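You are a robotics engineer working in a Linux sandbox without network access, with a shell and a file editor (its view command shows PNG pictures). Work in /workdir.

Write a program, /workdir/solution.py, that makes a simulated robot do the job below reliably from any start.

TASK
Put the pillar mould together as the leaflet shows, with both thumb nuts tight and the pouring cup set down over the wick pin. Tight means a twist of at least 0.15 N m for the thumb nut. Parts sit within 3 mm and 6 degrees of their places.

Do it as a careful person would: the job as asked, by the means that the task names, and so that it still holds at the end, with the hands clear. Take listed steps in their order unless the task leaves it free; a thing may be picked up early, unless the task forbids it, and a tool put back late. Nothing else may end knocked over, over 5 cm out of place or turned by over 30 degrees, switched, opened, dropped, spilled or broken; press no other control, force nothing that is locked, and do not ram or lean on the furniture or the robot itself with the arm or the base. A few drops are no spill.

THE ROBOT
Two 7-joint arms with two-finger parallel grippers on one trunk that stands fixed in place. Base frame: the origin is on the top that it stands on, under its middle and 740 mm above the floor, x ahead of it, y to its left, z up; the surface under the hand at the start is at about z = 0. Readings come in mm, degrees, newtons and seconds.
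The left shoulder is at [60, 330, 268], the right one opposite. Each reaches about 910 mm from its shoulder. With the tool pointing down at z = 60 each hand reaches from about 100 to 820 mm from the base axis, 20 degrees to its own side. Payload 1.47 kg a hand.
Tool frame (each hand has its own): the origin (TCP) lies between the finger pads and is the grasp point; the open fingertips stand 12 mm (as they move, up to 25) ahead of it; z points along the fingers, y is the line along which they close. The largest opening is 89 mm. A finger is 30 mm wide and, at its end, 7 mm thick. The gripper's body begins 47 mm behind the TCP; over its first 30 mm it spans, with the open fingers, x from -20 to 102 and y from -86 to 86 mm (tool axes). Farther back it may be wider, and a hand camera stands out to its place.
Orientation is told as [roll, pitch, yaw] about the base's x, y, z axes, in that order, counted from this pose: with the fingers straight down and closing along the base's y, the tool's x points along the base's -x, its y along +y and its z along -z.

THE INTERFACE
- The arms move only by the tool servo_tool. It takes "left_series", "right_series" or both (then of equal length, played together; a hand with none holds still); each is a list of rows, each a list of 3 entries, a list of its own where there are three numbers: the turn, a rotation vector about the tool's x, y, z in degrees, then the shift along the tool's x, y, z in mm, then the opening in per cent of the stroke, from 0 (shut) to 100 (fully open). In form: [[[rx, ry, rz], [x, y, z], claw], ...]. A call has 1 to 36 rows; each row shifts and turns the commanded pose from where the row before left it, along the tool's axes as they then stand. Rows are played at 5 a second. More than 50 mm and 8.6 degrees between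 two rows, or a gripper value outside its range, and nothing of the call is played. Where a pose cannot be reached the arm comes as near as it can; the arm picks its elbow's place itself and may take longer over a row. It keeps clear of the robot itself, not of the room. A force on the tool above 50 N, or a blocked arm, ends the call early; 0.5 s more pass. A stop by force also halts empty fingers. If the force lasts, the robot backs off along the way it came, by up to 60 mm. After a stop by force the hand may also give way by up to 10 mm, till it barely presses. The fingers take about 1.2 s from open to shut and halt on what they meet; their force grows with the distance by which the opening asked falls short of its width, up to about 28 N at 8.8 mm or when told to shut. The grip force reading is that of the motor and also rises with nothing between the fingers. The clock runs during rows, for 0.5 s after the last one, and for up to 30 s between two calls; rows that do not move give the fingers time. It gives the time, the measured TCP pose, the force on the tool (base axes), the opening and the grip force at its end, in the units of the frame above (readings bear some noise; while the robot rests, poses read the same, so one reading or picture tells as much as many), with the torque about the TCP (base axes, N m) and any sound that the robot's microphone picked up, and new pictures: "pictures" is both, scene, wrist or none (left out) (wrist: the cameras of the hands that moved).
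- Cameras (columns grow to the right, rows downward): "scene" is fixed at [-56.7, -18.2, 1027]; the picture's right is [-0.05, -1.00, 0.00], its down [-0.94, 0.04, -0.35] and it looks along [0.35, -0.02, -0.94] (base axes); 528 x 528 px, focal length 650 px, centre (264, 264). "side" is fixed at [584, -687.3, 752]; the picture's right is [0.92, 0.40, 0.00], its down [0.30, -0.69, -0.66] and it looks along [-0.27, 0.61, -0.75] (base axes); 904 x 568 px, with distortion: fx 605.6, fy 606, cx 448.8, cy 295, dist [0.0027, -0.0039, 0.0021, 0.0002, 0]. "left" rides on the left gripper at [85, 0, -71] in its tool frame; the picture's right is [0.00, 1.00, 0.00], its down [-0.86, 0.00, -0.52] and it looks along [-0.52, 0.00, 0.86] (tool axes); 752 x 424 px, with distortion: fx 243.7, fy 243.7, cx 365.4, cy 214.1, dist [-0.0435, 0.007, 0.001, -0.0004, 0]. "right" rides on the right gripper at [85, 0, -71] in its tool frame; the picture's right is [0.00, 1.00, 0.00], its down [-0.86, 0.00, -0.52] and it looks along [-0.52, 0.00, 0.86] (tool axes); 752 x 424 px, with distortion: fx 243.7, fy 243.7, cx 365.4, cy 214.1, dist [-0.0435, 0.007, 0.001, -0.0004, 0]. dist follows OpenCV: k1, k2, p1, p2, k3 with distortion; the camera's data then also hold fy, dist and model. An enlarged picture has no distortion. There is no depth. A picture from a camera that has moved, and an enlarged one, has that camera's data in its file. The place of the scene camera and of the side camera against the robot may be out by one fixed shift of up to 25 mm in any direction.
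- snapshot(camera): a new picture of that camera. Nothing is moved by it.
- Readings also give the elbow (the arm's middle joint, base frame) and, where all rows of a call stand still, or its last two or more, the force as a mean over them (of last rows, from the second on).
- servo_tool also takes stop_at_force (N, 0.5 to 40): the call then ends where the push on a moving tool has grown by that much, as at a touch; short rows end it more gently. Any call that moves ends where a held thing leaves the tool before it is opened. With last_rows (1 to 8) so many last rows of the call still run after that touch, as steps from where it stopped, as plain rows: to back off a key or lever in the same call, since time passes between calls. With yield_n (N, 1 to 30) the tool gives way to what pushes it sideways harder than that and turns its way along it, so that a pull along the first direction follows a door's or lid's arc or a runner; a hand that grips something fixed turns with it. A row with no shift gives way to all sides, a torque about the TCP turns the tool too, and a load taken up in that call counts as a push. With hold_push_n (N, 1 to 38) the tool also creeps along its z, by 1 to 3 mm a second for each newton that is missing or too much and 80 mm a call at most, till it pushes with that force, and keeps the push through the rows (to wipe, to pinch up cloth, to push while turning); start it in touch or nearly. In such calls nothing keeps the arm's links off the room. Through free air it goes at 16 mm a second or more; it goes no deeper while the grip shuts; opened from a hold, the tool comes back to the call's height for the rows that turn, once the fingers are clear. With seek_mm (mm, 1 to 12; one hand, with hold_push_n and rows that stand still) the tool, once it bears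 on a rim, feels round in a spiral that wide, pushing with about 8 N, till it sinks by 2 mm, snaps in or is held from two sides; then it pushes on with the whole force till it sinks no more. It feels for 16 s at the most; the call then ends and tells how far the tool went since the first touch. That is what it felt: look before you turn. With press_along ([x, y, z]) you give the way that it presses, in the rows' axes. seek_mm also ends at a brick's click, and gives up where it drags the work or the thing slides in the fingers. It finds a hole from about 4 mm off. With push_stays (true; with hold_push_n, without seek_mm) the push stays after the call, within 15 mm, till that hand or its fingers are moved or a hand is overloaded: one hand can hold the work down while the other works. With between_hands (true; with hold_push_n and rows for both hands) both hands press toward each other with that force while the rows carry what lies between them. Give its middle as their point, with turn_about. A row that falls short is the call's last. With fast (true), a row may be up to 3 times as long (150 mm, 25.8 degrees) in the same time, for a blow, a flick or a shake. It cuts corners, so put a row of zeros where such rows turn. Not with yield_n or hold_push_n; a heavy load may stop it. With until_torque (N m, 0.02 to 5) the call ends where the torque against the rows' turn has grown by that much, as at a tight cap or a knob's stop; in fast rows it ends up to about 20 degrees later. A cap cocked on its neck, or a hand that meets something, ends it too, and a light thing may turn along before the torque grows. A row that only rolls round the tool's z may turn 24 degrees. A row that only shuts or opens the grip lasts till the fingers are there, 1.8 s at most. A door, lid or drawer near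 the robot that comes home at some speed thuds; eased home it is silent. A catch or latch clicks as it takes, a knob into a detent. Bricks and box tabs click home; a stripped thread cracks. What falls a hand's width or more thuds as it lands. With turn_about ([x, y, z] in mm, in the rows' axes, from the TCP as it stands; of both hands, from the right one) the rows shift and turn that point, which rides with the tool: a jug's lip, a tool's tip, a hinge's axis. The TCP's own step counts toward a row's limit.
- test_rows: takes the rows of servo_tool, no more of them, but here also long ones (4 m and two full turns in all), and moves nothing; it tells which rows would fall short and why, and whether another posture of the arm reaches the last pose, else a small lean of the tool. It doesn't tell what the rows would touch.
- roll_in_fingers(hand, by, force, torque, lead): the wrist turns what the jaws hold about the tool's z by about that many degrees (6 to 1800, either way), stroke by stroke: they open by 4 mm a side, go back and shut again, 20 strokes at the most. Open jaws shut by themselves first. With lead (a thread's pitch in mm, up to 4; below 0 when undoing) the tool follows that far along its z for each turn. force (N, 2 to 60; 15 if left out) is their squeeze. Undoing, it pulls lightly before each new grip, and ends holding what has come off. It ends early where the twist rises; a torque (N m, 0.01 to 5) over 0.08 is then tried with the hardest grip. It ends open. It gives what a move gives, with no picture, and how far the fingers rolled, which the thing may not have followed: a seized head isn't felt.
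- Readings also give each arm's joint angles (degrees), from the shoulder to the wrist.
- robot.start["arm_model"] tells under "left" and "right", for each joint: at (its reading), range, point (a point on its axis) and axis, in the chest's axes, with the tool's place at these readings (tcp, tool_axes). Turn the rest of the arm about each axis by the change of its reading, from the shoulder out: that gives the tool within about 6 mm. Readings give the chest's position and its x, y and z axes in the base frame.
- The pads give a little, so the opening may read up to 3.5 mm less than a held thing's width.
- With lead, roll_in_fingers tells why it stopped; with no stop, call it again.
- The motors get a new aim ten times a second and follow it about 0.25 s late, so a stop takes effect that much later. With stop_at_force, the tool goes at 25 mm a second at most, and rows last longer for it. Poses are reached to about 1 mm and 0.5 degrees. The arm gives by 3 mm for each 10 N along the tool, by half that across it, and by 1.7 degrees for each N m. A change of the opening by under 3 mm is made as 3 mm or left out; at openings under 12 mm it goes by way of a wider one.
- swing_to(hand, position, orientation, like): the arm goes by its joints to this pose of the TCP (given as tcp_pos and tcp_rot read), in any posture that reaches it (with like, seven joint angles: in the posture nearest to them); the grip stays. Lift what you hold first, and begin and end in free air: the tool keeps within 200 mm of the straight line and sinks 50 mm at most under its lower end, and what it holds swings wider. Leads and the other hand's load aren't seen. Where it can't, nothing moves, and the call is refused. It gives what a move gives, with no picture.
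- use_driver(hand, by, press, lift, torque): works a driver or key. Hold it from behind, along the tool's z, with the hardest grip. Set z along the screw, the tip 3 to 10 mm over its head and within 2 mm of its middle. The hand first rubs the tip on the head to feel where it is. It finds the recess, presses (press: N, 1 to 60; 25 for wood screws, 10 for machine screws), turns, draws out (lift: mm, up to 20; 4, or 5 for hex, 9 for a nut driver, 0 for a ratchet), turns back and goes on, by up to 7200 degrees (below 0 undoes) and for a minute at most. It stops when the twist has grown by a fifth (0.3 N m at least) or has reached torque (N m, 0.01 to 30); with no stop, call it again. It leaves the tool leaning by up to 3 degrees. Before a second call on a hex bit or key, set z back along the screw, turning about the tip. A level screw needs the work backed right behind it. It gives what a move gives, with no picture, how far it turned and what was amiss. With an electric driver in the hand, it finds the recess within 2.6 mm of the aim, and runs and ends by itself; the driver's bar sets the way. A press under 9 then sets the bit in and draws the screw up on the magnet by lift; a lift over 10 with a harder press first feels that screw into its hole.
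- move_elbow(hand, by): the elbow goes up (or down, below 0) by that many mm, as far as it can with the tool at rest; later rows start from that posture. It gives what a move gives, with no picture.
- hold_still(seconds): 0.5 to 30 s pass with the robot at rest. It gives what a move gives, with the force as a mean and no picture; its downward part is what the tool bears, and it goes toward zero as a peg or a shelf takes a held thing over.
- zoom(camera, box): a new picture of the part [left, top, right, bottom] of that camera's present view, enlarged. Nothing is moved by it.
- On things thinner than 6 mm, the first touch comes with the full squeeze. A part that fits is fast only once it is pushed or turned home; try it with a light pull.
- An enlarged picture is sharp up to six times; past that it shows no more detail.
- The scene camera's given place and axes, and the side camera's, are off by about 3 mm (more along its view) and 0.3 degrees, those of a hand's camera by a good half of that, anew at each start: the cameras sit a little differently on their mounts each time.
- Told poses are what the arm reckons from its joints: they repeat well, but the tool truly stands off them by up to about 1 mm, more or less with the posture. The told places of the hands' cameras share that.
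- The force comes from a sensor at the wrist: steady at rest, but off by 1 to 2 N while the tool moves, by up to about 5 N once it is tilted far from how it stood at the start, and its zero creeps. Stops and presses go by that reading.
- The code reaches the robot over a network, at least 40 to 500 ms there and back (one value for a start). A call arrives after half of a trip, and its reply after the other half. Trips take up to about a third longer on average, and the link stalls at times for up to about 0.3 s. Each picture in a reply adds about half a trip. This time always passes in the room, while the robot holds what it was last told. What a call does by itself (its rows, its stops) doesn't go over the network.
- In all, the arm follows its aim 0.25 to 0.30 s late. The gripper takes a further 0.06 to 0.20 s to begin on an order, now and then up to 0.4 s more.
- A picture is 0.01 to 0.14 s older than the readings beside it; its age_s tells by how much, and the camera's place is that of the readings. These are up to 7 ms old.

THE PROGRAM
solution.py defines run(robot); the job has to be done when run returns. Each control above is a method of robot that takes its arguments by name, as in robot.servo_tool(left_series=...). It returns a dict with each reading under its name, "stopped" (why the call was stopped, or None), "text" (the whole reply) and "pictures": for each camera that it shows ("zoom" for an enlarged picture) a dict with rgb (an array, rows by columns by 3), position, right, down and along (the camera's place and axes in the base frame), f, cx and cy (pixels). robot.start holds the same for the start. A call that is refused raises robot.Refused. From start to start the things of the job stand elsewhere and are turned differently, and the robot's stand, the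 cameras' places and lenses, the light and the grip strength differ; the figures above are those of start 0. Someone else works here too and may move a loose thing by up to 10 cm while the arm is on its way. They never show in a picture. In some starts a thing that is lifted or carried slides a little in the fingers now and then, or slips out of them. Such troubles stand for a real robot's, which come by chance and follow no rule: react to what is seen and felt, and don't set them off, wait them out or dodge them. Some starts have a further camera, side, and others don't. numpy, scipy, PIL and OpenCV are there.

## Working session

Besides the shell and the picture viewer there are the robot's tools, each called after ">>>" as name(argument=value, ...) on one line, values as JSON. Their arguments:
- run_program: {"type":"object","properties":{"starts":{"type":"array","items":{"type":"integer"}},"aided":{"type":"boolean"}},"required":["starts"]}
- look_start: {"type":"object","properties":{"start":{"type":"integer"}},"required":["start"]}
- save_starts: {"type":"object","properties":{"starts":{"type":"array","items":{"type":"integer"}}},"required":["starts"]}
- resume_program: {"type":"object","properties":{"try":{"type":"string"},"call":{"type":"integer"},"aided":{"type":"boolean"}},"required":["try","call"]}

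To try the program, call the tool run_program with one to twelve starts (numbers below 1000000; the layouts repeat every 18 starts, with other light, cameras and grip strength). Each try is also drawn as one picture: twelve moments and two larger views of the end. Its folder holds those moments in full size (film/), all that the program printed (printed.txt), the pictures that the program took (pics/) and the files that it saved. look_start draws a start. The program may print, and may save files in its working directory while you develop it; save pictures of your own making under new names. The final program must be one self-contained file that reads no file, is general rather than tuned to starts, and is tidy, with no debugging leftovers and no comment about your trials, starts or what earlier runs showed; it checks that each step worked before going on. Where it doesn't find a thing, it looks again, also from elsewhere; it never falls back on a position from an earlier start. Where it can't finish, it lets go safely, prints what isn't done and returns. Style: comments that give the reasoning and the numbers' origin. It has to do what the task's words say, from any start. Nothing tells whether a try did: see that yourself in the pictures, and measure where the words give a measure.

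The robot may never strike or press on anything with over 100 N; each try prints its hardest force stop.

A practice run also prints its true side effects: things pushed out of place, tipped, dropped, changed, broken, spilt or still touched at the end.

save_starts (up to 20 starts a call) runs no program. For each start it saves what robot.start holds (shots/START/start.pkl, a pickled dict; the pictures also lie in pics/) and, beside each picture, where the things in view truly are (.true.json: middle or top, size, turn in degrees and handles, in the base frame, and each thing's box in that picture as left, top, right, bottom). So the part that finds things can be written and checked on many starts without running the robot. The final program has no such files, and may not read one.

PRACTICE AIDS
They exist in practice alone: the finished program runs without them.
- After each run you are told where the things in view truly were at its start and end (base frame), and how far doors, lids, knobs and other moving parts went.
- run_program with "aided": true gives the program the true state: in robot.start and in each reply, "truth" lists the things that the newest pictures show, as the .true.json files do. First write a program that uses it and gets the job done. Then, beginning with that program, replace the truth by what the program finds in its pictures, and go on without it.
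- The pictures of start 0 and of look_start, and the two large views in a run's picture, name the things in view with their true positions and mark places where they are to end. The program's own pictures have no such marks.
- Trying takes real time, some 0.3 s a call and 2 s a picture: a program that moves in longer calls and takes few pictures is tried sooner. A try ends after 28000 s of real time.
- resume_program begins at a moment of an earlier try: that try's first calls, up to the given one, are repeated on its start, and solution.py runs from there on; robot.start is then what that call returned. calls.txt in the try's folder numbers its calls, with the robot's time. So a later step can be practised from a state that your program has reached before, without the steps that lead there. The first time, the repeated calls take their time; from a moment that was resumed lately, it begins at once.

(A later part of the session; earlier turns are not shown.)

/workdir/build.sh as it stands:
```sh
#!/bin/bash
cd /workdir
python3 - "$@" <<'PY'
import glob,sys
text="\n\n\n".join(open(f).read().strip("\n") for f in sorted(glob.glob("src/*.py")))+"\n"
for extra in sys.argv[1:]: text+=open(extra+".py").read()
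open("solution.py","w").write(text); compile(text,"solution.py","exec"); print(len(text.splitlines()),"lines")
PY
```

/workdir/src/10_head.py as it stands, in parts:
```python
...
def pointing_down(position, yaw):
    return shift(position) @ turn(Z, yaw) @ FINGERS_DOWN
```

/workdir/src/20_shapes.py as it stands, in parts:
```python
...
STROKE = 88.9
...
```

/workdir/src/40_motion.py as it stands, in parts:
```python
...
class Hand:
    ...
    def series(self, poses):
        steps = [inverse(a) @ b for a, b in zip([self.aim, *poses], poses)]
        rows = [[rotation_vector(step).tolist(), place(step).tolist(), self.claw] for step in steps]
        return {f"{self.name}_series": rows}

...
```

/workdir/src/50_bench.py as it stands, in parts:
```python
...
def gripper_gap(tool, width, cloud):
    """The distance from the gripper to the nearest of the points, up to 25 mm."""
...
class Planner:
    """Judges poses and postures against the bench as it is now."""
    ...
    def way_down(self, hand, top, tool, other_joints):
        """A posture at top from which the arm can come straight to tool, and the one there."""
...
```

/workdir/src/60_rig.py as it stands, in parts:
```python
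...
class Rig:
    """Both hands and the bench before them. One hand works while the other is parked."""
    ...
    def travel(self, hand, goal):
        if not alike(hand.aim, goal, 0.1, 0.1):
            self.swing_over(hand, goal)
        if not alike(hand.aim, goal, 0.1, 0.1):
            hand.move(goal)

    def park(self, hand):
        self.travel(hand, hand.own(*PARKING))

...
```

```bash
cd /workdir; ./L 11_1 "" 230 | grep -vE "by_colour|home_in|find_" | sed -n '18,75p'; echo; ./L 11_1 "tighten|nut" 260 | grep -v by_col | head -14
```

```text
#66 t98 move<insert L (371.3,30.4,150.9) (-0.1,-0.3,29.9) F(-0.2,0.0,-0.1) Tz0.01 w4.0
#67 t99 move<lower L (362.0,30.8,150.9) (-0.1,-0.3,29.9) F(-0.4,0.3,-0.3) Tz0.0 w4.0
#68 t100 feel<lower L (362.0,30.8,150.9) (-0.1,-0.3,29.9) F(-0.1,0.0,-0.1) Tz0.0 w4.0 stop=4
   fit19 sight_load<insert wick pin (362.36,30.91,98.59) yaw -90.12 tilt 0.07 share 0.96 moved (-0.0,0.0,0.1) (0.0,-0.0,0.0)
   fit20 sight_base<insert mould base (362.82,30.04,69.50) yaw -90.02 tilt 0.02 share 0.93 moved (0.1,0.0,0.0) (0.0,0.0,0.1)
#76 t107 feel<insert L (363.0,29.7,126.6) (0.0,-0.3,29.9) F(-0.2,0.0,0.6) Tz0.01 w4.0 stop=4 TOUCH
#77 t108 set_opening<release L (363.0,29.7,126.5) (0.0,-0.3,29.9) F(-0.1,-0.3,0.0) Tz0.01 w12.9
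#78 t109 move<rise L (362.7,30.1,192.5) (-0.1,-0.3,29.8) F(-0.1,0.0,-0.3) Tz0.01 w12.9
   fit21 inspect<fit_part wick pin (362.99,30.06,74.48) yaw -90.02 tilt 0.32 share 0.95 moved (0.5,0.1,-0.0) (0.1,-0.3,0.0)
   fit22 confirm<pick mould half (223.01,-44.99,49.44) yaw -137.16 tilt 0.11 share 0.98 moved (-0.1,-0.4,0.4) (-0.0,0.1,0.1)
   fit23 confirm<pick mould half (223.04,-45.04,49.63) yaw 42.87 tilt 179.76 share 0.60 moved (0.0,-0.0,0.2) (-0.2,0.2,0.0)
   fit24 confirm<pick mould half (220.44,-45.60,37.03) yaw 42.40 tilt 175.06 share 0.61 moved (-2.6,-0.6,-12.4) (3.1,-4.0,-0.5)
#85 test_rows every row is in reach
#87 t124 feel<pick L (227.2,-49.6,126.1) (-0.1,0.1,132.8) F(0.1,-0.2,0.3) Tz0.01 w67.7 stop=4
   fit25 confirm<pick mould half (223.04,-45.00,49.26) yaw -137.16 tilt 0.07 share 0.99 moved (0.0,-0.0,-0.2) (-0.0,0.1,0.0)
   fit26 confirm<pick mould half (222.91,-45.08,49.16) yaw 42.88 tilt 179.82 share 0.55 moved (-0.1,-0.1,-0.1) (-0.1,0.1,0.0)
   fit27 confirm<pick mould half (224.12,-43.83,48.92) yaw 42.15 tilt 177.92 share 0.55 moved (1.1,1.2,-0.3) (1.4,-1.6,-0.7)
#90 t126 move<pick L (227.2,-49.6,126.2) (-0.1,0.1,132.8) F(-0.1,-0.3,0.3) Tz0.01 w67.7
#91 t128 feel<pick L (227.1,-49.4,89.7) (-0.1,0.1,132.8) F(0.0,-0.2,-0.1) Tz0.02 w67.7 stop=4
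#92 t130 set_opening<pick L (227.0,-49.4,90.2) (-0.1,0.1,132.8) F(0.0,0.0,0.5) Tz0.01 w45.9
#93 t132 feel<pick L (227.0,-49.8,120.2) (-0.1,0.2,132.8) F(0.0,-0.1,-0.8) Tz0.01 w45.9 stop=15
#94 t134 move<rise L (226.4,-49.3,248.7) (-0.1,0.1,132.8) F(-0.1,-0.3,-0.5) Tz0.01 w45.9
#96 test_rows every row is in reach
   fit28 sight_load<insert mould half (377.41,29.29,208.22) yaw -90.00 tilt 0.46 share 0.99 moved (0.5,-0.0,-0.4) (0.1,-0.3,0.0)
   fit29 sight_base<insert mould base (362.95,29.96,69.50) yaw -90.07 tilt 0.02 share 0.94 moved (0.1,-0.1,0.0) (0.0,-0.0,-0.0)
#100 t138 move<lower L (383.1,29.3,248.7) (0.0,0.1,-180.0) F(-0.1,-0.3,-0.3) Tz0.01 w45.9
#101 t143 feel<lower L (383.3,29.7,124.4) (0.0,0.1,-180.0) F(0.0,-0.3,-0.5) Tz0.01 w45.9 stop=4
   fit30 sight_load<insert mould half (377.51,29.77,83.99) yaw -90.03 tilt 0.40 share 0.99 moved (-0.0,0.0,0.0) (0.0,0.0,0.0)
   fit31 sight_base<insert mould base (362.79,29.96,69.50) yaw -90.11 tilt 0.02 share 0.94 moved (-0.2,0.0,0.0) (0.0,0.0,-0.0)
#109 t150 feel<insert L (380.1,29.6,108.0) (-0.1,0.1,-180.0) F(-0.8,0.4,0.8) Tz0.01 w45.9 stop=8 TOUCH
#110 t151 set_opening<release L (380.1,29.6,107.9) (-0.1,0.1,-180.0) F(-0.2,-0.5,0.2) Tz0.01 w59.1
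#111 t153 move<rise L (378.9,30.1,192.1) (0.1,0.3,-179.9) F(-0.2,-0.3,-0.1) Tz0.01 w59.1
   fit32 inspect<fit_part mould half (373.63,29.69,67.39) yaw -90.01 tilt 0.19 share 0.98 moved (-0.4,-0.2,0.4) (-0.0,0.2,0.1)
   fit33 confirm<pick mould half (223.72,247.89,49.23) yaw 102.77 tilt 0.11 share 0.99 moved (1.0,-0.4,0.6) (-0.1,0.1,-0.2)
   fit34 confirm<pick mould half (223.76,251.10,49.83) yaw -78.26 tilt 179.88 share 0.58 moved (0.0,3.2,0.6) (-0.1,-0.1,-1.0)
   fit35 confirm<pick mould half (223.67,246.90,42.71) yaw -76.96 tilt 175.31 share 0.59 moved (-0.1,-1.0,-6.5) (4.8,-0.2,0.2)
#119 test_rows every row is in reach
#121 t167 feel<pick R (217.8,246.5,124.7) (0.1,0.0,-167.1) F(0.0,0.4,0.1) Tz0.0 w68.0 stop=4
   fit36 confirm<pick mould half (223.76,247.79,48.65) yaw 102.81 tilt 0.04 share 0.99 moved (0.0,-0.1,-0.6) (-0.0,0.0,0.0)
   fit37 confirm<pick mould half (223.73,247.77,48.55) yaw -77.22 tilt 179.98 share 0.66 moved (-0.0,-0.0,-0.1) (-0.0,0.0,-0.0)
   fit38 confirm<pick mould half (223.83,246.24,47.97) yaw -77.93 tilt 178.01 share 0.56 moved (0.1,-1.6,-0.7) (2.0,0.4,-0.7)
#124 t170 move<pick R (217.9,246.6,124.9) (0.0,0.0,-167.1) F(-0.1,0.4,0.3) Tz0.0 w68.0
#125 t172 feel<pick R (218.1,246.1,88.4) (0.1,0.0,-167.1) F(-0.1,0.5,0.3) Tz0.0 w68.0 stop=4
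#126 t174 set_opening<pick R (218.1,246.5,89.3) (0.1,0.1,-167.1) F(-0.1,-0.2,2.9) Tz-0.01 w45.9
#127 t176 feel<pick R (217.9,246.7,118.8) (0.1,0.0,-167.1) F(0.1,0.5,-0.3) Tz-0.01 w45.9 stop=15
#128 t177 move<rise R (217.2,246.6,247.4) (0.0,-0.1,-167.1) F(-0.1,0.6,0.0) Tz0.0 w5.3 STOP stopped in row 4 (right hand): the held thing left the tool; the commanded pose is now the measured one ['heard: thud']
Setback: the mould half has slipped out of the fingers.
   fit48 confirm<pick mould half (223.72,248.25,49.14) yaw 102.67 tilt 0.14 share 0.99 moved (0.9,-0.5,0.3) (-0.1,0.1,-0.1)
   fit49 confirm<pick mould half (223.78,251.61,49.90) yaw -78.45 tilt 179.80 share 0.62 moved (0.1,3.4,0.8) (-0.2,-0.1,-1.1)
   fit50 confirm<pick mould half (223.78,248.54,47.91) yaw -78.09 tilt 175.84 share 0.63 moved (0.1,0.3,-1.2) (4.3,0.4,-0.8)
#148 test_rows every row is in reach
#150 t209 feel<pick R (217.9,247.1,125.2) (0.0,0.2,-167.1) F(-0.1,0.3,0.3) Tz0.01 w68.0 stop=4
   fit51 confirm<pick mould half (223.78,248.55,49.00) yaw 102.61 tilt 0.07 share 0.96 moved (0.1,0.3,-0.1) (-0.1,0.1,-0.1)
   fit52 confirm<pick mould half (223.74,248.54,48.87) yaw -77.35 tilt 179.95 share 0.65 moved (-0.0,-0.0,-0.1) (-0.0,0.0,0.0)
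   fit53 confirm<pick mould half (223.85,246.96,48.37) yaw -78.02 tilt 177.84 share 0.55 moved (0.1,-1.6,-0.6) (2.2,0.5,-0.6)
#153 t211 move<pick R (217.8,247.1,125.1) (-0.1,0.2,-167.1) F(0.1,0.4,0.1) Tz0.01 w68.0
#154 t214 feel<pick R (217.9,247.3,89.0) (0.0,0.2,-167.1) F(0.1,0.5,0.3) Tz0.0 w68.0 stop=4
#155 t216 set_opening<pick R (217.7,247.3,89.5) (0.0,0.2,-167.4) F(-0.1,-0.5,2.8) Tz0.01 w45.9

   fit73 confirm<pick thumb nut (494.34,-85.95,16.90) yaw -0.02 tilt 0.06 share 0.97 moved (-0.4,1.0,0.0) (0.1,-0.0,-0.0)
   fit74 confirm<pick thumb nut (495.33,-85.99,16.89) yaw 179.97 tilt 179.97 share 0.64 moved (1.0,-0.0,-0.0) (0.0,-0.0,-0.0)
   fit75 confirm<pick thumb nut (496.83,-85.90,15.93) yaw 179.95 tilt 160.07 share 0.71 moved (2.5,0.1,-1.0) (0.2,-19.9,0.0)
   fit76 confirm<pick thumb nut (494.54,-85.97,16.28) yaw -0.00 tilt 0.09 share 0.95 moved (0.2,-0.0,-0.6) (0.1,-0.1,0.0)
   fit77 confirm<pick thumb nut (494.79,-86.39,19.66) yaw 179.97 tilt 179.94 share 0.64 moved (0.3,-0.4,3.4) (0.1,-0.0,-0.0)
   fit78 confirm<pick thumb nut (494.89,-85.90,22.18) yaw 179.96 tilt 161.99 share 0.62 moved (0.3,0.1,5.9) (0.1,-18.0,-0.0)
   fit79 sight_load<insert thumb nut (362.97,-26.57,174.61) yaw 179.88 tilt 0.46 share 0.98 moved (0.2,-0.1,0.1) (-0.0,0.1,-0.0)
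   fit81 sight_load<insert thumb nut (363.39,-26.40,146.26) yaw 179.88 tilt 0.23 share 0.97 moved (-0.1,0.0,0.1) (0.1,0.2,-0.0)
   fit83 sight_load<insert thumb nut (362.86,-25.94,146.06) yaw -179.85 tilt 0.36 share 0.99 moved (0.0,-0.0,-0.0) (0.1,0.1,-0.0)
   fit85 sight_load<insert thumb nut (362.12,-24.96,146.01) yaw 179.68 tilt 0.48 share 0.98 moved (-0.0,0.0,0.0) (0.0,-0.2,-0.0)
   fit87 inspect<fit_part thumb nut (363.32,-27.40,129.23) yaw 179.91 tilt 0.30 share 0.91 moved (0.5,-1.3,0.7) (-0.1,0.2,-0.0)
#298 t395 set_opening<tighten R (363.3,-26.6,192.1) (0.2,0.2,29.9) F(-0.3,0.7,0.9) Tz0.01 w37.6
   fit88 sight_base<tighten mould base (363.05,29.44,69.51) yaw -90.20 tilt 0.03 share 0.95 moved (0.2,-0.5,-0.0) (-0.0,0.0,-0.1)
#301 t401 move<tighten R (361.7,-26.6,192.0) (0.0,-0.1,96.7) F(-0.3,0.8,0.3) Tz0.01 w37.6 ['right hand out of reach, approached as far as the arm can: row 11 (row 11: joint 2, 7 at its end (1 is at the shoulder); short by 1.0 mm and 7.0 degrees)']
```

```bash
cd /workdir && ./L 11_1 "" 200 | sed -n '/fit79/,/fit87/p' | cut -c1-150; cat > xp1.py <<'E'

def run(robot):
    rig = Rig(robot); R, Lh = rig.hands
    out = []
    for hand, start in ((R, (300, 150, 250, -200)), (Lh, (330, 200, 250, 180))):
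        rig.park(hand.other)
        rig.travel(hand, pointing_down(start[:3], start[3]))
        for z in (40, 195):
            for x, y in ((159, 262), (200, 262), (193, 333), (149, 13), (185, 273), (167,145), (230, 350)):
                for yaw in (90, 135, 180, 225, 270):
                    goal = pointing_down((x, y, z), yaw)
                    r = robot.test_rows(**hand.series([pointing_down((x, y, 250), yaw), goal]))
                    own = Planner(rig.bench).way_down(hand, goal, goal, hand.other.joints)[0]
                    out.append(f"{hand.name[0]} {x},{y},{z} y{yaw} own {own is not None} gap {gripper_gap(goal, STROKE, rig.bench.columns):.0f}: {r['text']}")
    open("log.txt", "w").write("\n".join(out))
E
./build.sh xp1
```

```text
   fit79 sight_load<insert thumb nut (362.97,-26.57,174.61) yaw 179.88 tilt 0.46 share 0.98 moved (0.2,-0.1,0.1) (-0.0,0.1,-0.0)
   fit80 sight_base<insert mould base (363.04,30.09,69.51) yaw -90.10 tilt 0.03 share 0.97 moved (0.4,0.4,-0.0) (-0.0,0.0,0.1)
#264 t361 move<lower R (362.9,-26.3,195.5) (0.3,-0.3,119.8) F(0.0,0.6,0.6) Tz0.02 w25.7
#265 t363 feel<lower R (363.1,-26.2,167.3) (-0.2,-0.1,119.9) F(0.0,0.3,0.7) Tz0.0 w25.7 stop=4
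   fit81 sight_load<insert thumb nut (363.39,-26.40,146.26) yaw 179.88 tilt 0.23 share 0.97 moved (-0.1,0.0,0.1) (0.1,0.2,-0.0)
   fit82 sight_base<insert mould base (363.03,29.96,69.51) yaw -90.10 tilt 0.03 share 0.97 moved (-0.0,-0.1,0.0) (-0.0,0.0,-0.0)
#269 t365 feel<home_in R (363.1,-26.2,165.9) (0.3,-0.3,119.8) F(-0.2,0.6,0.5) Tz0.0 w25.7 stop=5
#270 t366 feel<home_in R (363.1,-25.9,163.3) (0.3,-0.3,119.8) F(-0.1,0.4,0.4) Tz0.0 w25.7 stop=5
#271 t367 feel<home_in R (362.2,-26.1,161.1) (0.3,-0.3,119.8) F(-0.2,0.7,0.5) Tz0.01 w25.7 stop=5
#272 t368 feel<home_in R (363.2,-25.9,159.6) (0.3,-0.3,119.8) F(-0.2,0.6,0.4) Tz0.01 w25.7 stop=5
#273 t369 feel<insert R (363.3,-25.3,156.7) (0.3,-0.3,120.1) F(-0.1,0.7,0.6) Tz0.01 w25.7 stop=5 TOUCH
#274 t370 move<insert R (362.6,-25.8,167.0) (0.3,-0.3,120.1) F(0.1,0.5,0.3) Tz0.0 w25.7
   fit83 sight_load<insert thumb nut (362.86,-25.94,146.06) yaw -179.85 tilt 0.36 share 0.99 moved (0.0,-0.0,-0.0) (0.1,0.1,-0.0)
   fit84 sight_base<insert mould base (362.86,29.95,69.51) yaw -90.10 tilt 0.03 share 0.97 moved (-0.2,-0.0,-0.0) (-0.0,0.0,0.0)
#278 t372 feel<home_in R (361.7,-25.0,165.9) (0.1,-0.8,120.1) F(0.3,0.5,0.5) Tz0.01 w25.7 stop=5
#279 t373 feel<home_in R (361.8,-25.1,163.4) (0.1,-0.8,119.6) F(0.2,0.7,0.5) Tz0.01 w25.7 stop=5
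#280 t374 feel<home_in R (361.5,-23.9,161.5) (0.1,-0.8,120.1) F(-0.1,0.6,0.4) Tz0.01 w25.7 stop=5
#281 t374 feel<home_in R (362.8,-24.9,160.0) (0.1,-0.8,120.1) F(-0.3,0.8,0.5) Tz0.01 w25.7 stop=5
#282 t376 feel<insert R (363.4,-25.0,157.4) (0.1,-0.8,120.1) F(-0.2,0.2,0.9) Tz-0.01 w25.7 stop=5 TOUCH
#283 t376 move<insert R (362.0,-24.5,167.4) (0.0,-0.8,119.6) F(-0.2,1.0,0.2) Tz0.0 w25.7
   fit85 sight_load<insert thumb nut (362.12,-24.96,146.01) yaw 179.68 tilt 0.48 share 0.98 moved (-0.0,0.0,0.0) (0.0,-0.2,-0.0)
   fit86 sight_base<insert mould base (362.85,29.91,69.51) yaw -90.08 tilt 0.03 share 0.98 moved (-0.0,-0.0,0.0) (-0.0,0.0,0.0)
#287 t379 feel<home_in R (362.9,-26.9,165.7) (0.1,-0.3,119.6) F(0.0,0.7,0.5) Tz-0.01 w25.7 stop=5
#288 t380 feel<home_in R (362.5,-27.0,163.4) (0.1,-0.3,119.6) F(-0.2,0.7,0.4) Tz0.0 w25.7 stop=5
#289 t381 feel<home_in R (363.8,-27.7,162.3) (0.1,-0.3,120.1) F(-0.2,0.9,0.5) Tz0.0 w25.7 stop=5
#290 t381 feel<home_in R (363.4,-26.7,159.9) (0.1,-0.3,120.1) F(-0.2,0.8,0.3) Tz0.0 w25.7 stop=5
#291 t384 feel<insert R (362.9,-26.9,149.3) (0.0,-0.5,119.7) F(-0.4,1.6,1.5) Tz0.03 w25.7 stop=5 TOUCH
#292 t384 set_opening<release R (363.2,-28.0,149.5) (0.0,-0.5,119.7) F(-0.1,0.9,1.0) Tz0.01 w34.3
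#293 t386 move<rise R (363.4,-27.5,192.7) (0.0,-0.5,119.7) F(-0.3,0.7,0.6) Tz0.0 w34.3
   fit87 inspect<fit_part thumb nut (363.32,-27.40,129.23) yaw 179.91 tilt 0.30 share 0.91 moved (0.5,-1.3,0.7) (-0.1,0.2,-0.0)
1953 lines
```

>>> run_program(starts=[4], aided=true)

```text
start 4: the program ran to its end; ended at 54 s after 144 calls; force stops 0; side effects: none; picture: runs/012_start4/film.png
truly, at the start (base frame, mm): wick pin middle [413.0, 230.0, 75.0], turned -90.0 degrees; mould half middle [239.0, -8.0, 49.0], turned 100.0 degrees; mould half middle [159.0, 262.0, 11.0], turned 56.0 degrees; clamp collar middle [298.0, -140.0, 21.0], turned -90.0 degrees; top plate middle [403.0, -140.0, 21.0], turned -90.0 degrees; pouring cup middle [401.0, 361.0, 25.0], turned 139.0 degrees; thumb nut middle [452.0, 187.0, 16.0], turned 151.0 degrees; thumb nut middle [460.0, -192.0, 16.0], turned -136.0 degrees; pillar mould leaflet middle [646.0, 83.0, 133.0], turned -92.0 degrees; mould base middle [363.0, 80.0, 70.0], turned -90.0 degrees; grey work board middle [373.0, 80.0, 17.0], turned -90.0 degrees
truly, at the end (base frame, mm): wick pin middle [413.0, 230.0, 75.0], turned -90.0 degrees; mould half middle [239.0, -8.0, 49.0], turned 100.0 degrees; mould half middle [159.0, 262.0, 11.0], turned 56.0 degrees; clamp collar middle [298.0, -140.0, 21.0], turned -90.0 degrees; top plate middle [403.0, -140.0, 21.0], turned -90.0 degrees; pouring cup middle [401.0, 361.0, 25.0], turned 139.0 degrees; thumb nut middle [452.0, 187.0, 16.0], turned 151.0 degrees; thumb nut middle [460.0, -192.0, 16.0], turned -136.0 degrees; mould base middle [363.0, 80.0, 70.0], turned -90.0 degrees; grey work board middle [373.0, 80.0, 17.0], turned -90.0 degrees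; pillar mould leaflet middle [646.0, 83.0, 133.0], turned -92.0 degrees
```

```bash
cd /workdir && ls && wc -l src/*.py && cat runs/012_start4/log.txt | cut -c1-170 | head -150
```

```text
L
build.sh
dbg.py
dev.py
e.py
ed.py
exp_base.py
k1.py
m1.pkl
m1.py
m1f.py
m2.py
meas.py
mont.py
pics
runs
shots
solution.py
src
start0
t1.py
t2.py
t3.py
t4.py
t5.py
t6.py
v
vt.py
xp1.py
  112 src/10_head.py
  243 src/20_shapes.py
  422 src/30_vision.py
  226 src/40_motion.py
  325 src/50_bench.py
   94 src/60_rig.py
  212 src/70_scout.py
  296 src/80_job.py
 1930 total
r 159,262,40 y90 own False gap 0: right hand would fall short: row 1, 2 (row 1: the arm would meet the other arm; short by 45.0 mm and 18.0 degrees; no clear posture reac
r 159,262,40 y135 own False gap 0: right hand would fall short: row 1, 2 (row 1: the arm would meet the other arm; short by 14.0 mm and 2.0 degrees; no clear posture reac
r 159,262,40 y180 own False gap 0: right hand would fall short: row 1, 2 (row 1: the arm would meet the other arm; short by 17.0 mm and 2.0 degrees; no clear posture reac
r 159,262,40 y225 own False gap 0: right hand would fall short: row 1, 2 (row 1: the arm would meet the other arm; short by 24.0 mm and 9.0 degrees; no clear posture reac
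r 159,262,40 y270 own False gap 0: right hand would fall short: row 1, 2 (row 1: the arm would meet the other arm; short by 39.0 mm and 24.0 degrees; no clear posture rea
r 200,262,40 y90 own True gap 11: right hand would fall short: row 2 (row 2: the arm would meet the other arm; short by 210.0 mm and 0.0 degrees; another posture of the a
r 200,262,40 y135 own True gap 25: every row is in reach
r 200,262,40 y180 own True gap 25: every row is in reach
r 200,262,40 y225 own True gap 5: right hand would fall short: row 2 (row 2: the arm would meet the robot's body; short by 4.0 mm and 0.0 degrees; no clear posture reache
r 200,262,40 y270 own True gap 11: right hand would fall short: row 2 (row 2: the arm would meet the other arm; short by 209.0 mm and 0.0 degrees; another posture of the 
r 193,333,40 y90 own False gap 0: right hand would fall short: row 1, 2 (row 1: the arm would meet the other arm; short by 4.0 mm and 1.0 degrees; no clear posture reache
r 193,333,40 y135 own False gap 3: right hand would fall short: row 2 (row 2: the arm would meet the other arm; short by 182.0 mm and 0.0 degrees; another posture of the 
r 193,333,40 y180 own False gap 14: every row is in reach
r 193,333,40 y225 own False gap 4: every row is in reach
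r 193,333,40 y270 own False gap 0: right hand would fall short: row 1, 2 (row 1: the arm would meet the other arm; short by 5.0 mm and 2.0 degrees; no clear posture reach
r 149,13,40 y90 own True gap 25: every row is in reach
r 149,13,40 y135 own True gap 25: every row is in reach
r 149,13,40 y180 own True gap 25: every row is in reach
r 149,13,40 y225 own True gap 25: every row is in reach
r 149,13,40 y270 own True gap 25: every row is in reach
r 185,273,40 y90 own False gap 0: right hand would fall short: row 1, 2 (row 1: the arm would meet the other arm; short by 26.0 mm and 11.0 degrees; no clear posture reac
r 185,273,40 y135 own False gap 16: every row is in reach
r 185,273,40 y180 own False gap 16: right hand would fall short: row 2 (row 2: the arm would meet the other arm; short by 164.0 mm and 0.0 degrees; another posture of the
r 185,273,40 y225 own False gap 0: right hand would fall short: row 2 (row 2: the arm would meet the other arm; short by 185.0 mm and 0.0 degrees; no clear posture reache
r 185,273,40 y270 own False gap 0: right hand would fall short: row 1, 2 (row 1: the arm would meet the other arm; short by 18.0 mm and 12.0 degrees; no clear posture rea
r 167,145,40 y90 own True gap 25: every row is in reach
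r 167,145,40 y135 own True gap 25: every row is in reach
r 167,145,40 y180 own True gap 25: every row is in reach
r 167,145,40 y225 own True gap 25: right hand would fall short: row 2 (row 2: the arm would meet the other arm; short by 197.0 mm and 0.0 degrees; another posture of the 
r 167,145,40 y270 own True gap 25: every row is in reach
r 230,350,40 y90 own False gap 12: right hand would fall short: row 1 (row 1: the arm is stretched; short by 21.0 mm and 7.0 degrees; another posture of the arm reaches t
r 230,350,40 y135 own True gap 25: right hand would fall short: row 1 (row 1: the arm is stretched; short by 21.0 mm and 2.0 degrees; another posture of the arm reaches t
r 230,350,40 y180 own True gap 25: right hand would fall short: row 1 (row 1: the arm is stretched; short by 21.0 mm and 2.0 degrees; another posture of the arm reaches t
r 230,350,40 y225 own True gap 25: right hand would fall short: row 1 (row 1: the arm is stretched; short by 21.0 mm and 6.0 degrees; another posture of the arm reaches t
r 230,350,40 y270 own True gap 12: right hand would fall short: row 1, 2 (row 1: the arm is stretched; short by 21.0 mm and 10.0 degrees; another posture of the arm reach
r 159,262,195 y90 own False gap 4: right hand would fall short: row 1, 2 (row 1: the arm would meet the other arm; short by 45.0 mm and 18.0 degrees; no clear posture rea
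r 159,262,195 y135 own False gap 25: right hand would fall short: row 1, 2 (row 1: the arm would meet the other arm; short by 14.0 mm and 2.0 degrees; no clear posture re
r 159,262,195 y180 own False gap 18: right hand would fall short: row 1, 2 (row 1: the arm would meet the other arm; short by 17.0 mm and 2.0 degrees; no clear posture re
r 159,262,195 y225 own False gap 0: right hand would fall short: row 1, 2 (row 1: the arm would meet the other arm; short by 24.0 mm and 9.0 degrees; no clear posture rea
r 159,262,195 y270 own False gap 4: right hand would fall short: row 1, 2 (row 1: the arm would meet the other arm; short by 39.0 mm and 24.0 degrees; no clear posture re
r 200,262,195 y90 own True gap 25: right hand would fall short: row 2 (row 2: the arm would meet the other arm; short by 55.0 mm and 0.0 degrees; no clear posture reaches
r 200,262,195 y135 own True gap 25: every row is in reach
r 200,262,195 y180 own True gap 25: every row is in reach
r 200,262,195 y225 own True gap 25: every row is in reach
r 200,262,195 y270 own True gap 25: right hand would fall short: row 2 (row 2: the arm would meet the other arm; short by 54.0 mm and 0.0 degrees; no clear posture reache
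r 193,333,195 y90 own False gap 7: right hand would fall short: row 1, 2 (row 1: the arm would meet the other arm; short by 4.0 mm and 1.0 degrees; no clear posture reach
r 193,333,195 y135 own True gap 22: right hand would fall short: row 2 (row 2: the arm would meet the other arm; short by 26.0 mm and 0.0 degrees; no clear posture reache
r 193,333,195 y180 own True gap 25: every row is in reach
r 193,333,195 y225 own True gap 23: every row is in reach
r 193,333,195 y270 own True gap 7: right hand would fall short: row 1, 2 (row 1: the arm would meet the other arm; short by 5.0 mm and 2.0 degrees; no clear posture reach
r 149,13,195 y90 own True gap 25: every row is in reach
r 149,13,195 y135 own True gap 25: every row is in reach
r 149,13,195 y180 own True gap 25: every row is in reach
r 149,13,195 y225 own True gap 25: every row is in reach
r 149,13,195 y270 own True gap 25: every row is in reach
r 185,273,195 y90 own True gap 15: right hand would fall short: row 1, 2 (row 1: the arm would meet the other arm; short by 26.0 mm and 11.0 degrees; no clear posture rea
r 185,273,195 y135 own True gap 25: every row is in reach
r 185,273,195 y180 own True gap 25: right hand would fall short: row 2 (row 2: the arm would meet the other arm; short by 8.0 mm and 0.0 degrees; no clear posture reaches
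r 185,273,195 y225 own True gap 14: right hand would fall short: row 2 (row 2: the arm would meet the other arm; short by 30.0 mm and 0.0 degrees; no clear posture reache
r 185,273,195 y270 own True gap 15: right hand would fall short: row 1, 2 (row 1: the arm would meet the other arm; short by 18.0 mm and 12.0 degrees; no clear posture re
r 167,145,195 y90 own True gap 25: every row is in reach
r 167,145,195 y135 own True gap 25: every row is in reach
r 167,145,195 y180 own True gap 25: every row is in reach
r 167,145,195 y225 own True gap 25: right hand would fall short: row 2 (row 2: the arm would meet the other arm; short by 41.0 mm and 0.0 degrees; no clear posture reache
r 167,145,195 y270 own True gap 25: every row is in reach
r 230,350,195 y90 own False gap 25: right hand would fall short: row 1, 2 (row 1: the arm is stretched; short by 21.0 mm and 7.0 degrees; another posture of the arm reach
r 230,350,195 y135 own False gap 25: right hand would fall short: row 1, 2 (row 1: the arm is stretched; short by 21.0 mm and 2.0 degrees; another posture of the arm reac
r 230,350,195 y180 own False gap 25: right hand would fall short: row 1, 2 (row 1: the arm is stretched; short by 21.0 mm and 2.0 degrees; another posture of the arm reac
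r 230,350,195 y225 own False gap 25: right hand would fall short: row 1, 2 (row 1: the arm is stretched; short by 21.0 mm and 6.0 degrees; another posture of the arm reac
r 230,350,195 y270 own False gap 25: right hand would fall short: row 1, 2 (row 1: the arm is stretched; short by 21.0 mm and 10.0 degrees; another posture of the arm rea
l 159,262,40 y90 own False gap 0: left hand would fall short: row 2 (row 2: the arm would meet the robot's body; short by 210.0 mm and 0.0 degrees; no clear posture reach
l 159,262,40 y135 own False gap 0: left hand would fall short: row 2 (row 2: the arm would meet the robot's body; short by 152.0 mm and 0.0 degrees; no clear posture reac
l 159,262,40 y180 own False gap 0: left hand would fall short: row 2 (row 2: the arm would meet the robot's body; short by 108.0 mm and 0.0 degrees; another posture of th
l 159,262,40 y225 own False gap 0: left hand would fall short: row 1, 2 (row 1: the arm would meet the robot's body; short by 14.0 mm and 3.0 degrees; no clear posture re
l 159,262,40 y270 own False gap 0: left hand would fall short: row 2 (row 2: the arm would meet the robot's body; short by 199.0 mm and 0.0 degrees; no clear posture reac
l 200,262,40 y90 own False gap 11: left hand would fall short: row 2 (row 2: joint 2, 4 at its end (1 is at the shoulder); short by 33.0 mm and 0.0 degrees; another postu
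l 200,262,40 y135 own False gap 25: left hand would fall short: row 2 (row 2: joint 2, 4 at its end (1 is at the shoulder); short by 33.0 mm and 0.0 degrees; another post
l 200,262,40 y180 own False gap 25: left hand would fall short: row 2 (row 2: joint 2, 4 at its end (1 is at the shoulder); short by 33.0 mm and 0.0 degrees; another post
l 200,262,40 y225 own False gap 5: left hand would fall short: row 2 (row 2: joint 2, 4 at its end (1 is at the shoulder); short by 33.0 mm and 0.0 degrees; no clear post
l 200,262,40 y270 own False gap 11: left hand would fall short: row 2 (row 2: joint 2, 4 at its end (1 is at the shoulder); short by 33.0 mm and 0.0 degrees; another post
l 193,333,40 y90 own False gap 0: left hand would fall short: row 1, 2 (row 1: the arm would meet the robot's body; short by 6.0 mm and 3.0 degrees; no clear posture reac
l 193,333,40 y135 own False gap 3: left hand would fall short: row 2 (row 2: joint 2, 4 at its end (1 is at the shoulder); short by 68.0 mm and 0.0 degrees; another postu
l 193,333,40 y180 own False gap 14: left hand would fall short: row 2 (row 2: joint 2, 4 at its end (1 is at the shoulder); short by 68.0 mm and 0.0 degrees; another post
l 193,333,40 y225 own False gap 4: left hand would fall short: row 2 (row 2: joint 2, 4 at its end (1 is at the shoulder); short by 68.0 mm and 0.0 degrees; another postu
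l 193,333,40 y270 own False gap 0: left hand would fall short: row 1, 2 (row 1: the arm would meet the robot's body; short by 6.0 mm and 3.0 degrees; no clear posture rea
l 149,13,40 y90 own True gap 25: every row is in reach
l 149,13,40 y135 own True gap 25: every row is in reach
l 149,13,40 y180 own True gap 25: every row is in reach
l 149,13,40 y225 own True gap 25: every row is in reach
l 149,13,40 y270 own True gap 25: every row is in reach
l 185,273,40 y90 own False gap 0: left hand would fall short: row 2 (row 2: the arm would meet the robot's body; short by 114.0 mm and 0.0 degrees; no clear posture reach
l 185,273,40 y135 own False gap 16: left hand would fall short: row 2 (row 2: joint 2, 4 at its end (1 is at the shoulder); short by 62.0 mm and 0.0 degrees; another post
l 185,273,40 y180 own False gap 16: left hand would fall short: row 2 (row 2: joint 2, 4 at its end (1 is at the shoulder); short by 62.0 mm and 0.0 degrees; another post
l 185,273,40 y225 own False gap 0: left hand would fall short: row 2 (row 2: the arm would meet the robot's body; short by 188.0 mm and 0.0 degrees; no clear posture reac
l 185,273,40 y270 own False gap 0: left hand would fall short: row 2 (row 2: the arm would meet the robot's body; short by 112.0 mm and 0.0 degrees; no clear posture reac
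l 167,145,40 y90 own False gap 25: every row is in reach
l 167,145,40 y135 own False gap 25: every row is in reach
l 167,145,40 y180 own False gap 25: every row is in reach
l 167,145,40 y225 own False gap 25: every row is in reach
l 167,145,40 y270 own False gap 25: every row is in reach
l 230,350,40 y90 own False gap 12: every row is in reach
l 230,350,40 y135 own False gap 25: every row is in reach
l 230,350,40 y180 own False gap 25: every row is in reach
l 230,350,40 y225 own False gap 25: every row is in reach
l 230,350,40 y270 own False gap 12: every row is in reach
l 159,262,195 y90 own True gap 4: left hand would fall short: row 2 (row 2: the arm would meet the robot's body; short by 55.0 mm and 0.0 degrees; no clear posture reache
l 159,262,195 y135 own True gap 25: every row is in reach
l 159,262,195 y180 own True gap 18: every row is in reach
l 159,262,195 y225 own True gap 0: left hand would fall short: row 1, 2 (row 1: the arm would meet the robot's body; short by 14.0 mm and 3.0 degrees; no clear posture re
l 159,262,195 y270 own True gap 4: left hand would fall short: row 2 (row 2: the arm would meet the robot's body; short by 45.0 mm and 0.0 degrees; no clear posture reach
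l 200,262,195 y90 own True gap 25: every row is in reach
l 200,262,195 y135 own True gap 25: every row is in reach
l 200,262,195 y180 own True gap 25: every row is in reach
l 200,262,195 y225 own True gap 25: every row is in reach
l 200,262,195 y270 own True gap 25: every row is in reach
l 193,333,195 y90 own True gap 7: left hand would fall short: row 1, 2 (row 1: the arm would meet the robot's body; short by 6.0 mm and 3.0 degrees; no clear posture reac
l 193,333,195 y135 own True gap 22: every row is in reach
l 193,333,195 y180 own True gap 25: every row is in reach
l 193,333,195 y225 own True gap 23: every row is in reach
l 193,333,195 y270 own True gap 7: left hand would fall short: row 1, 2 (row 1: the arm would meet the robot's body; short by 6.0 mm and 3.0 degrees; no clear posture rea
l 149,13,195 y90 own True gap 25: every row is in reach
l 149,13,195 y135 own True gap 25: every row is in reach
l 149,13,195 y180 own True gap 25: every row is in reach
l 149,13,195 y225 own True gap 25: every row is in reach
l 149,13,195 y270 own True gap 25: every row is in reach
l 185,273,195 y90 own True gap 15: every row is in reach
l 185,273,195 y135 own True gap 25: every row is in reach
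l 185,273,195 y180 own True gap 25: every row is in reach
l 185,273,195 y225 own True gap 14: left hand would fall short: row 2 (row 2: the arm would meet the robot's body; short by 37.0 mm and 0.0 degrees; no clear posture reac
l 185,273,195 y270 own True gap 15: every row is in reach
l 167,145,195 y90 own True gap 25: every row is in reach
l 167,145,195 y135 own True gap 25: every row is in reach
l 167,145,195 y180 own True gap 25: every row is in reach
l 167,145,195 y225 own True gap 25: every row is in reach
l 167,145,195 y270 own True gap 25: every row is in reach
l 230,350,195 y90 own True gap 25: every row is in reach
l 230,350,195 y135 own True gap 25: every row is in reach
l 230,350,195 y180 own True gap 25: every row is in reach
l 230,350,195 y225 own True gap 25: every row is in reach
l 230,350,195 y270 own True gap 25: every row is in reach
```

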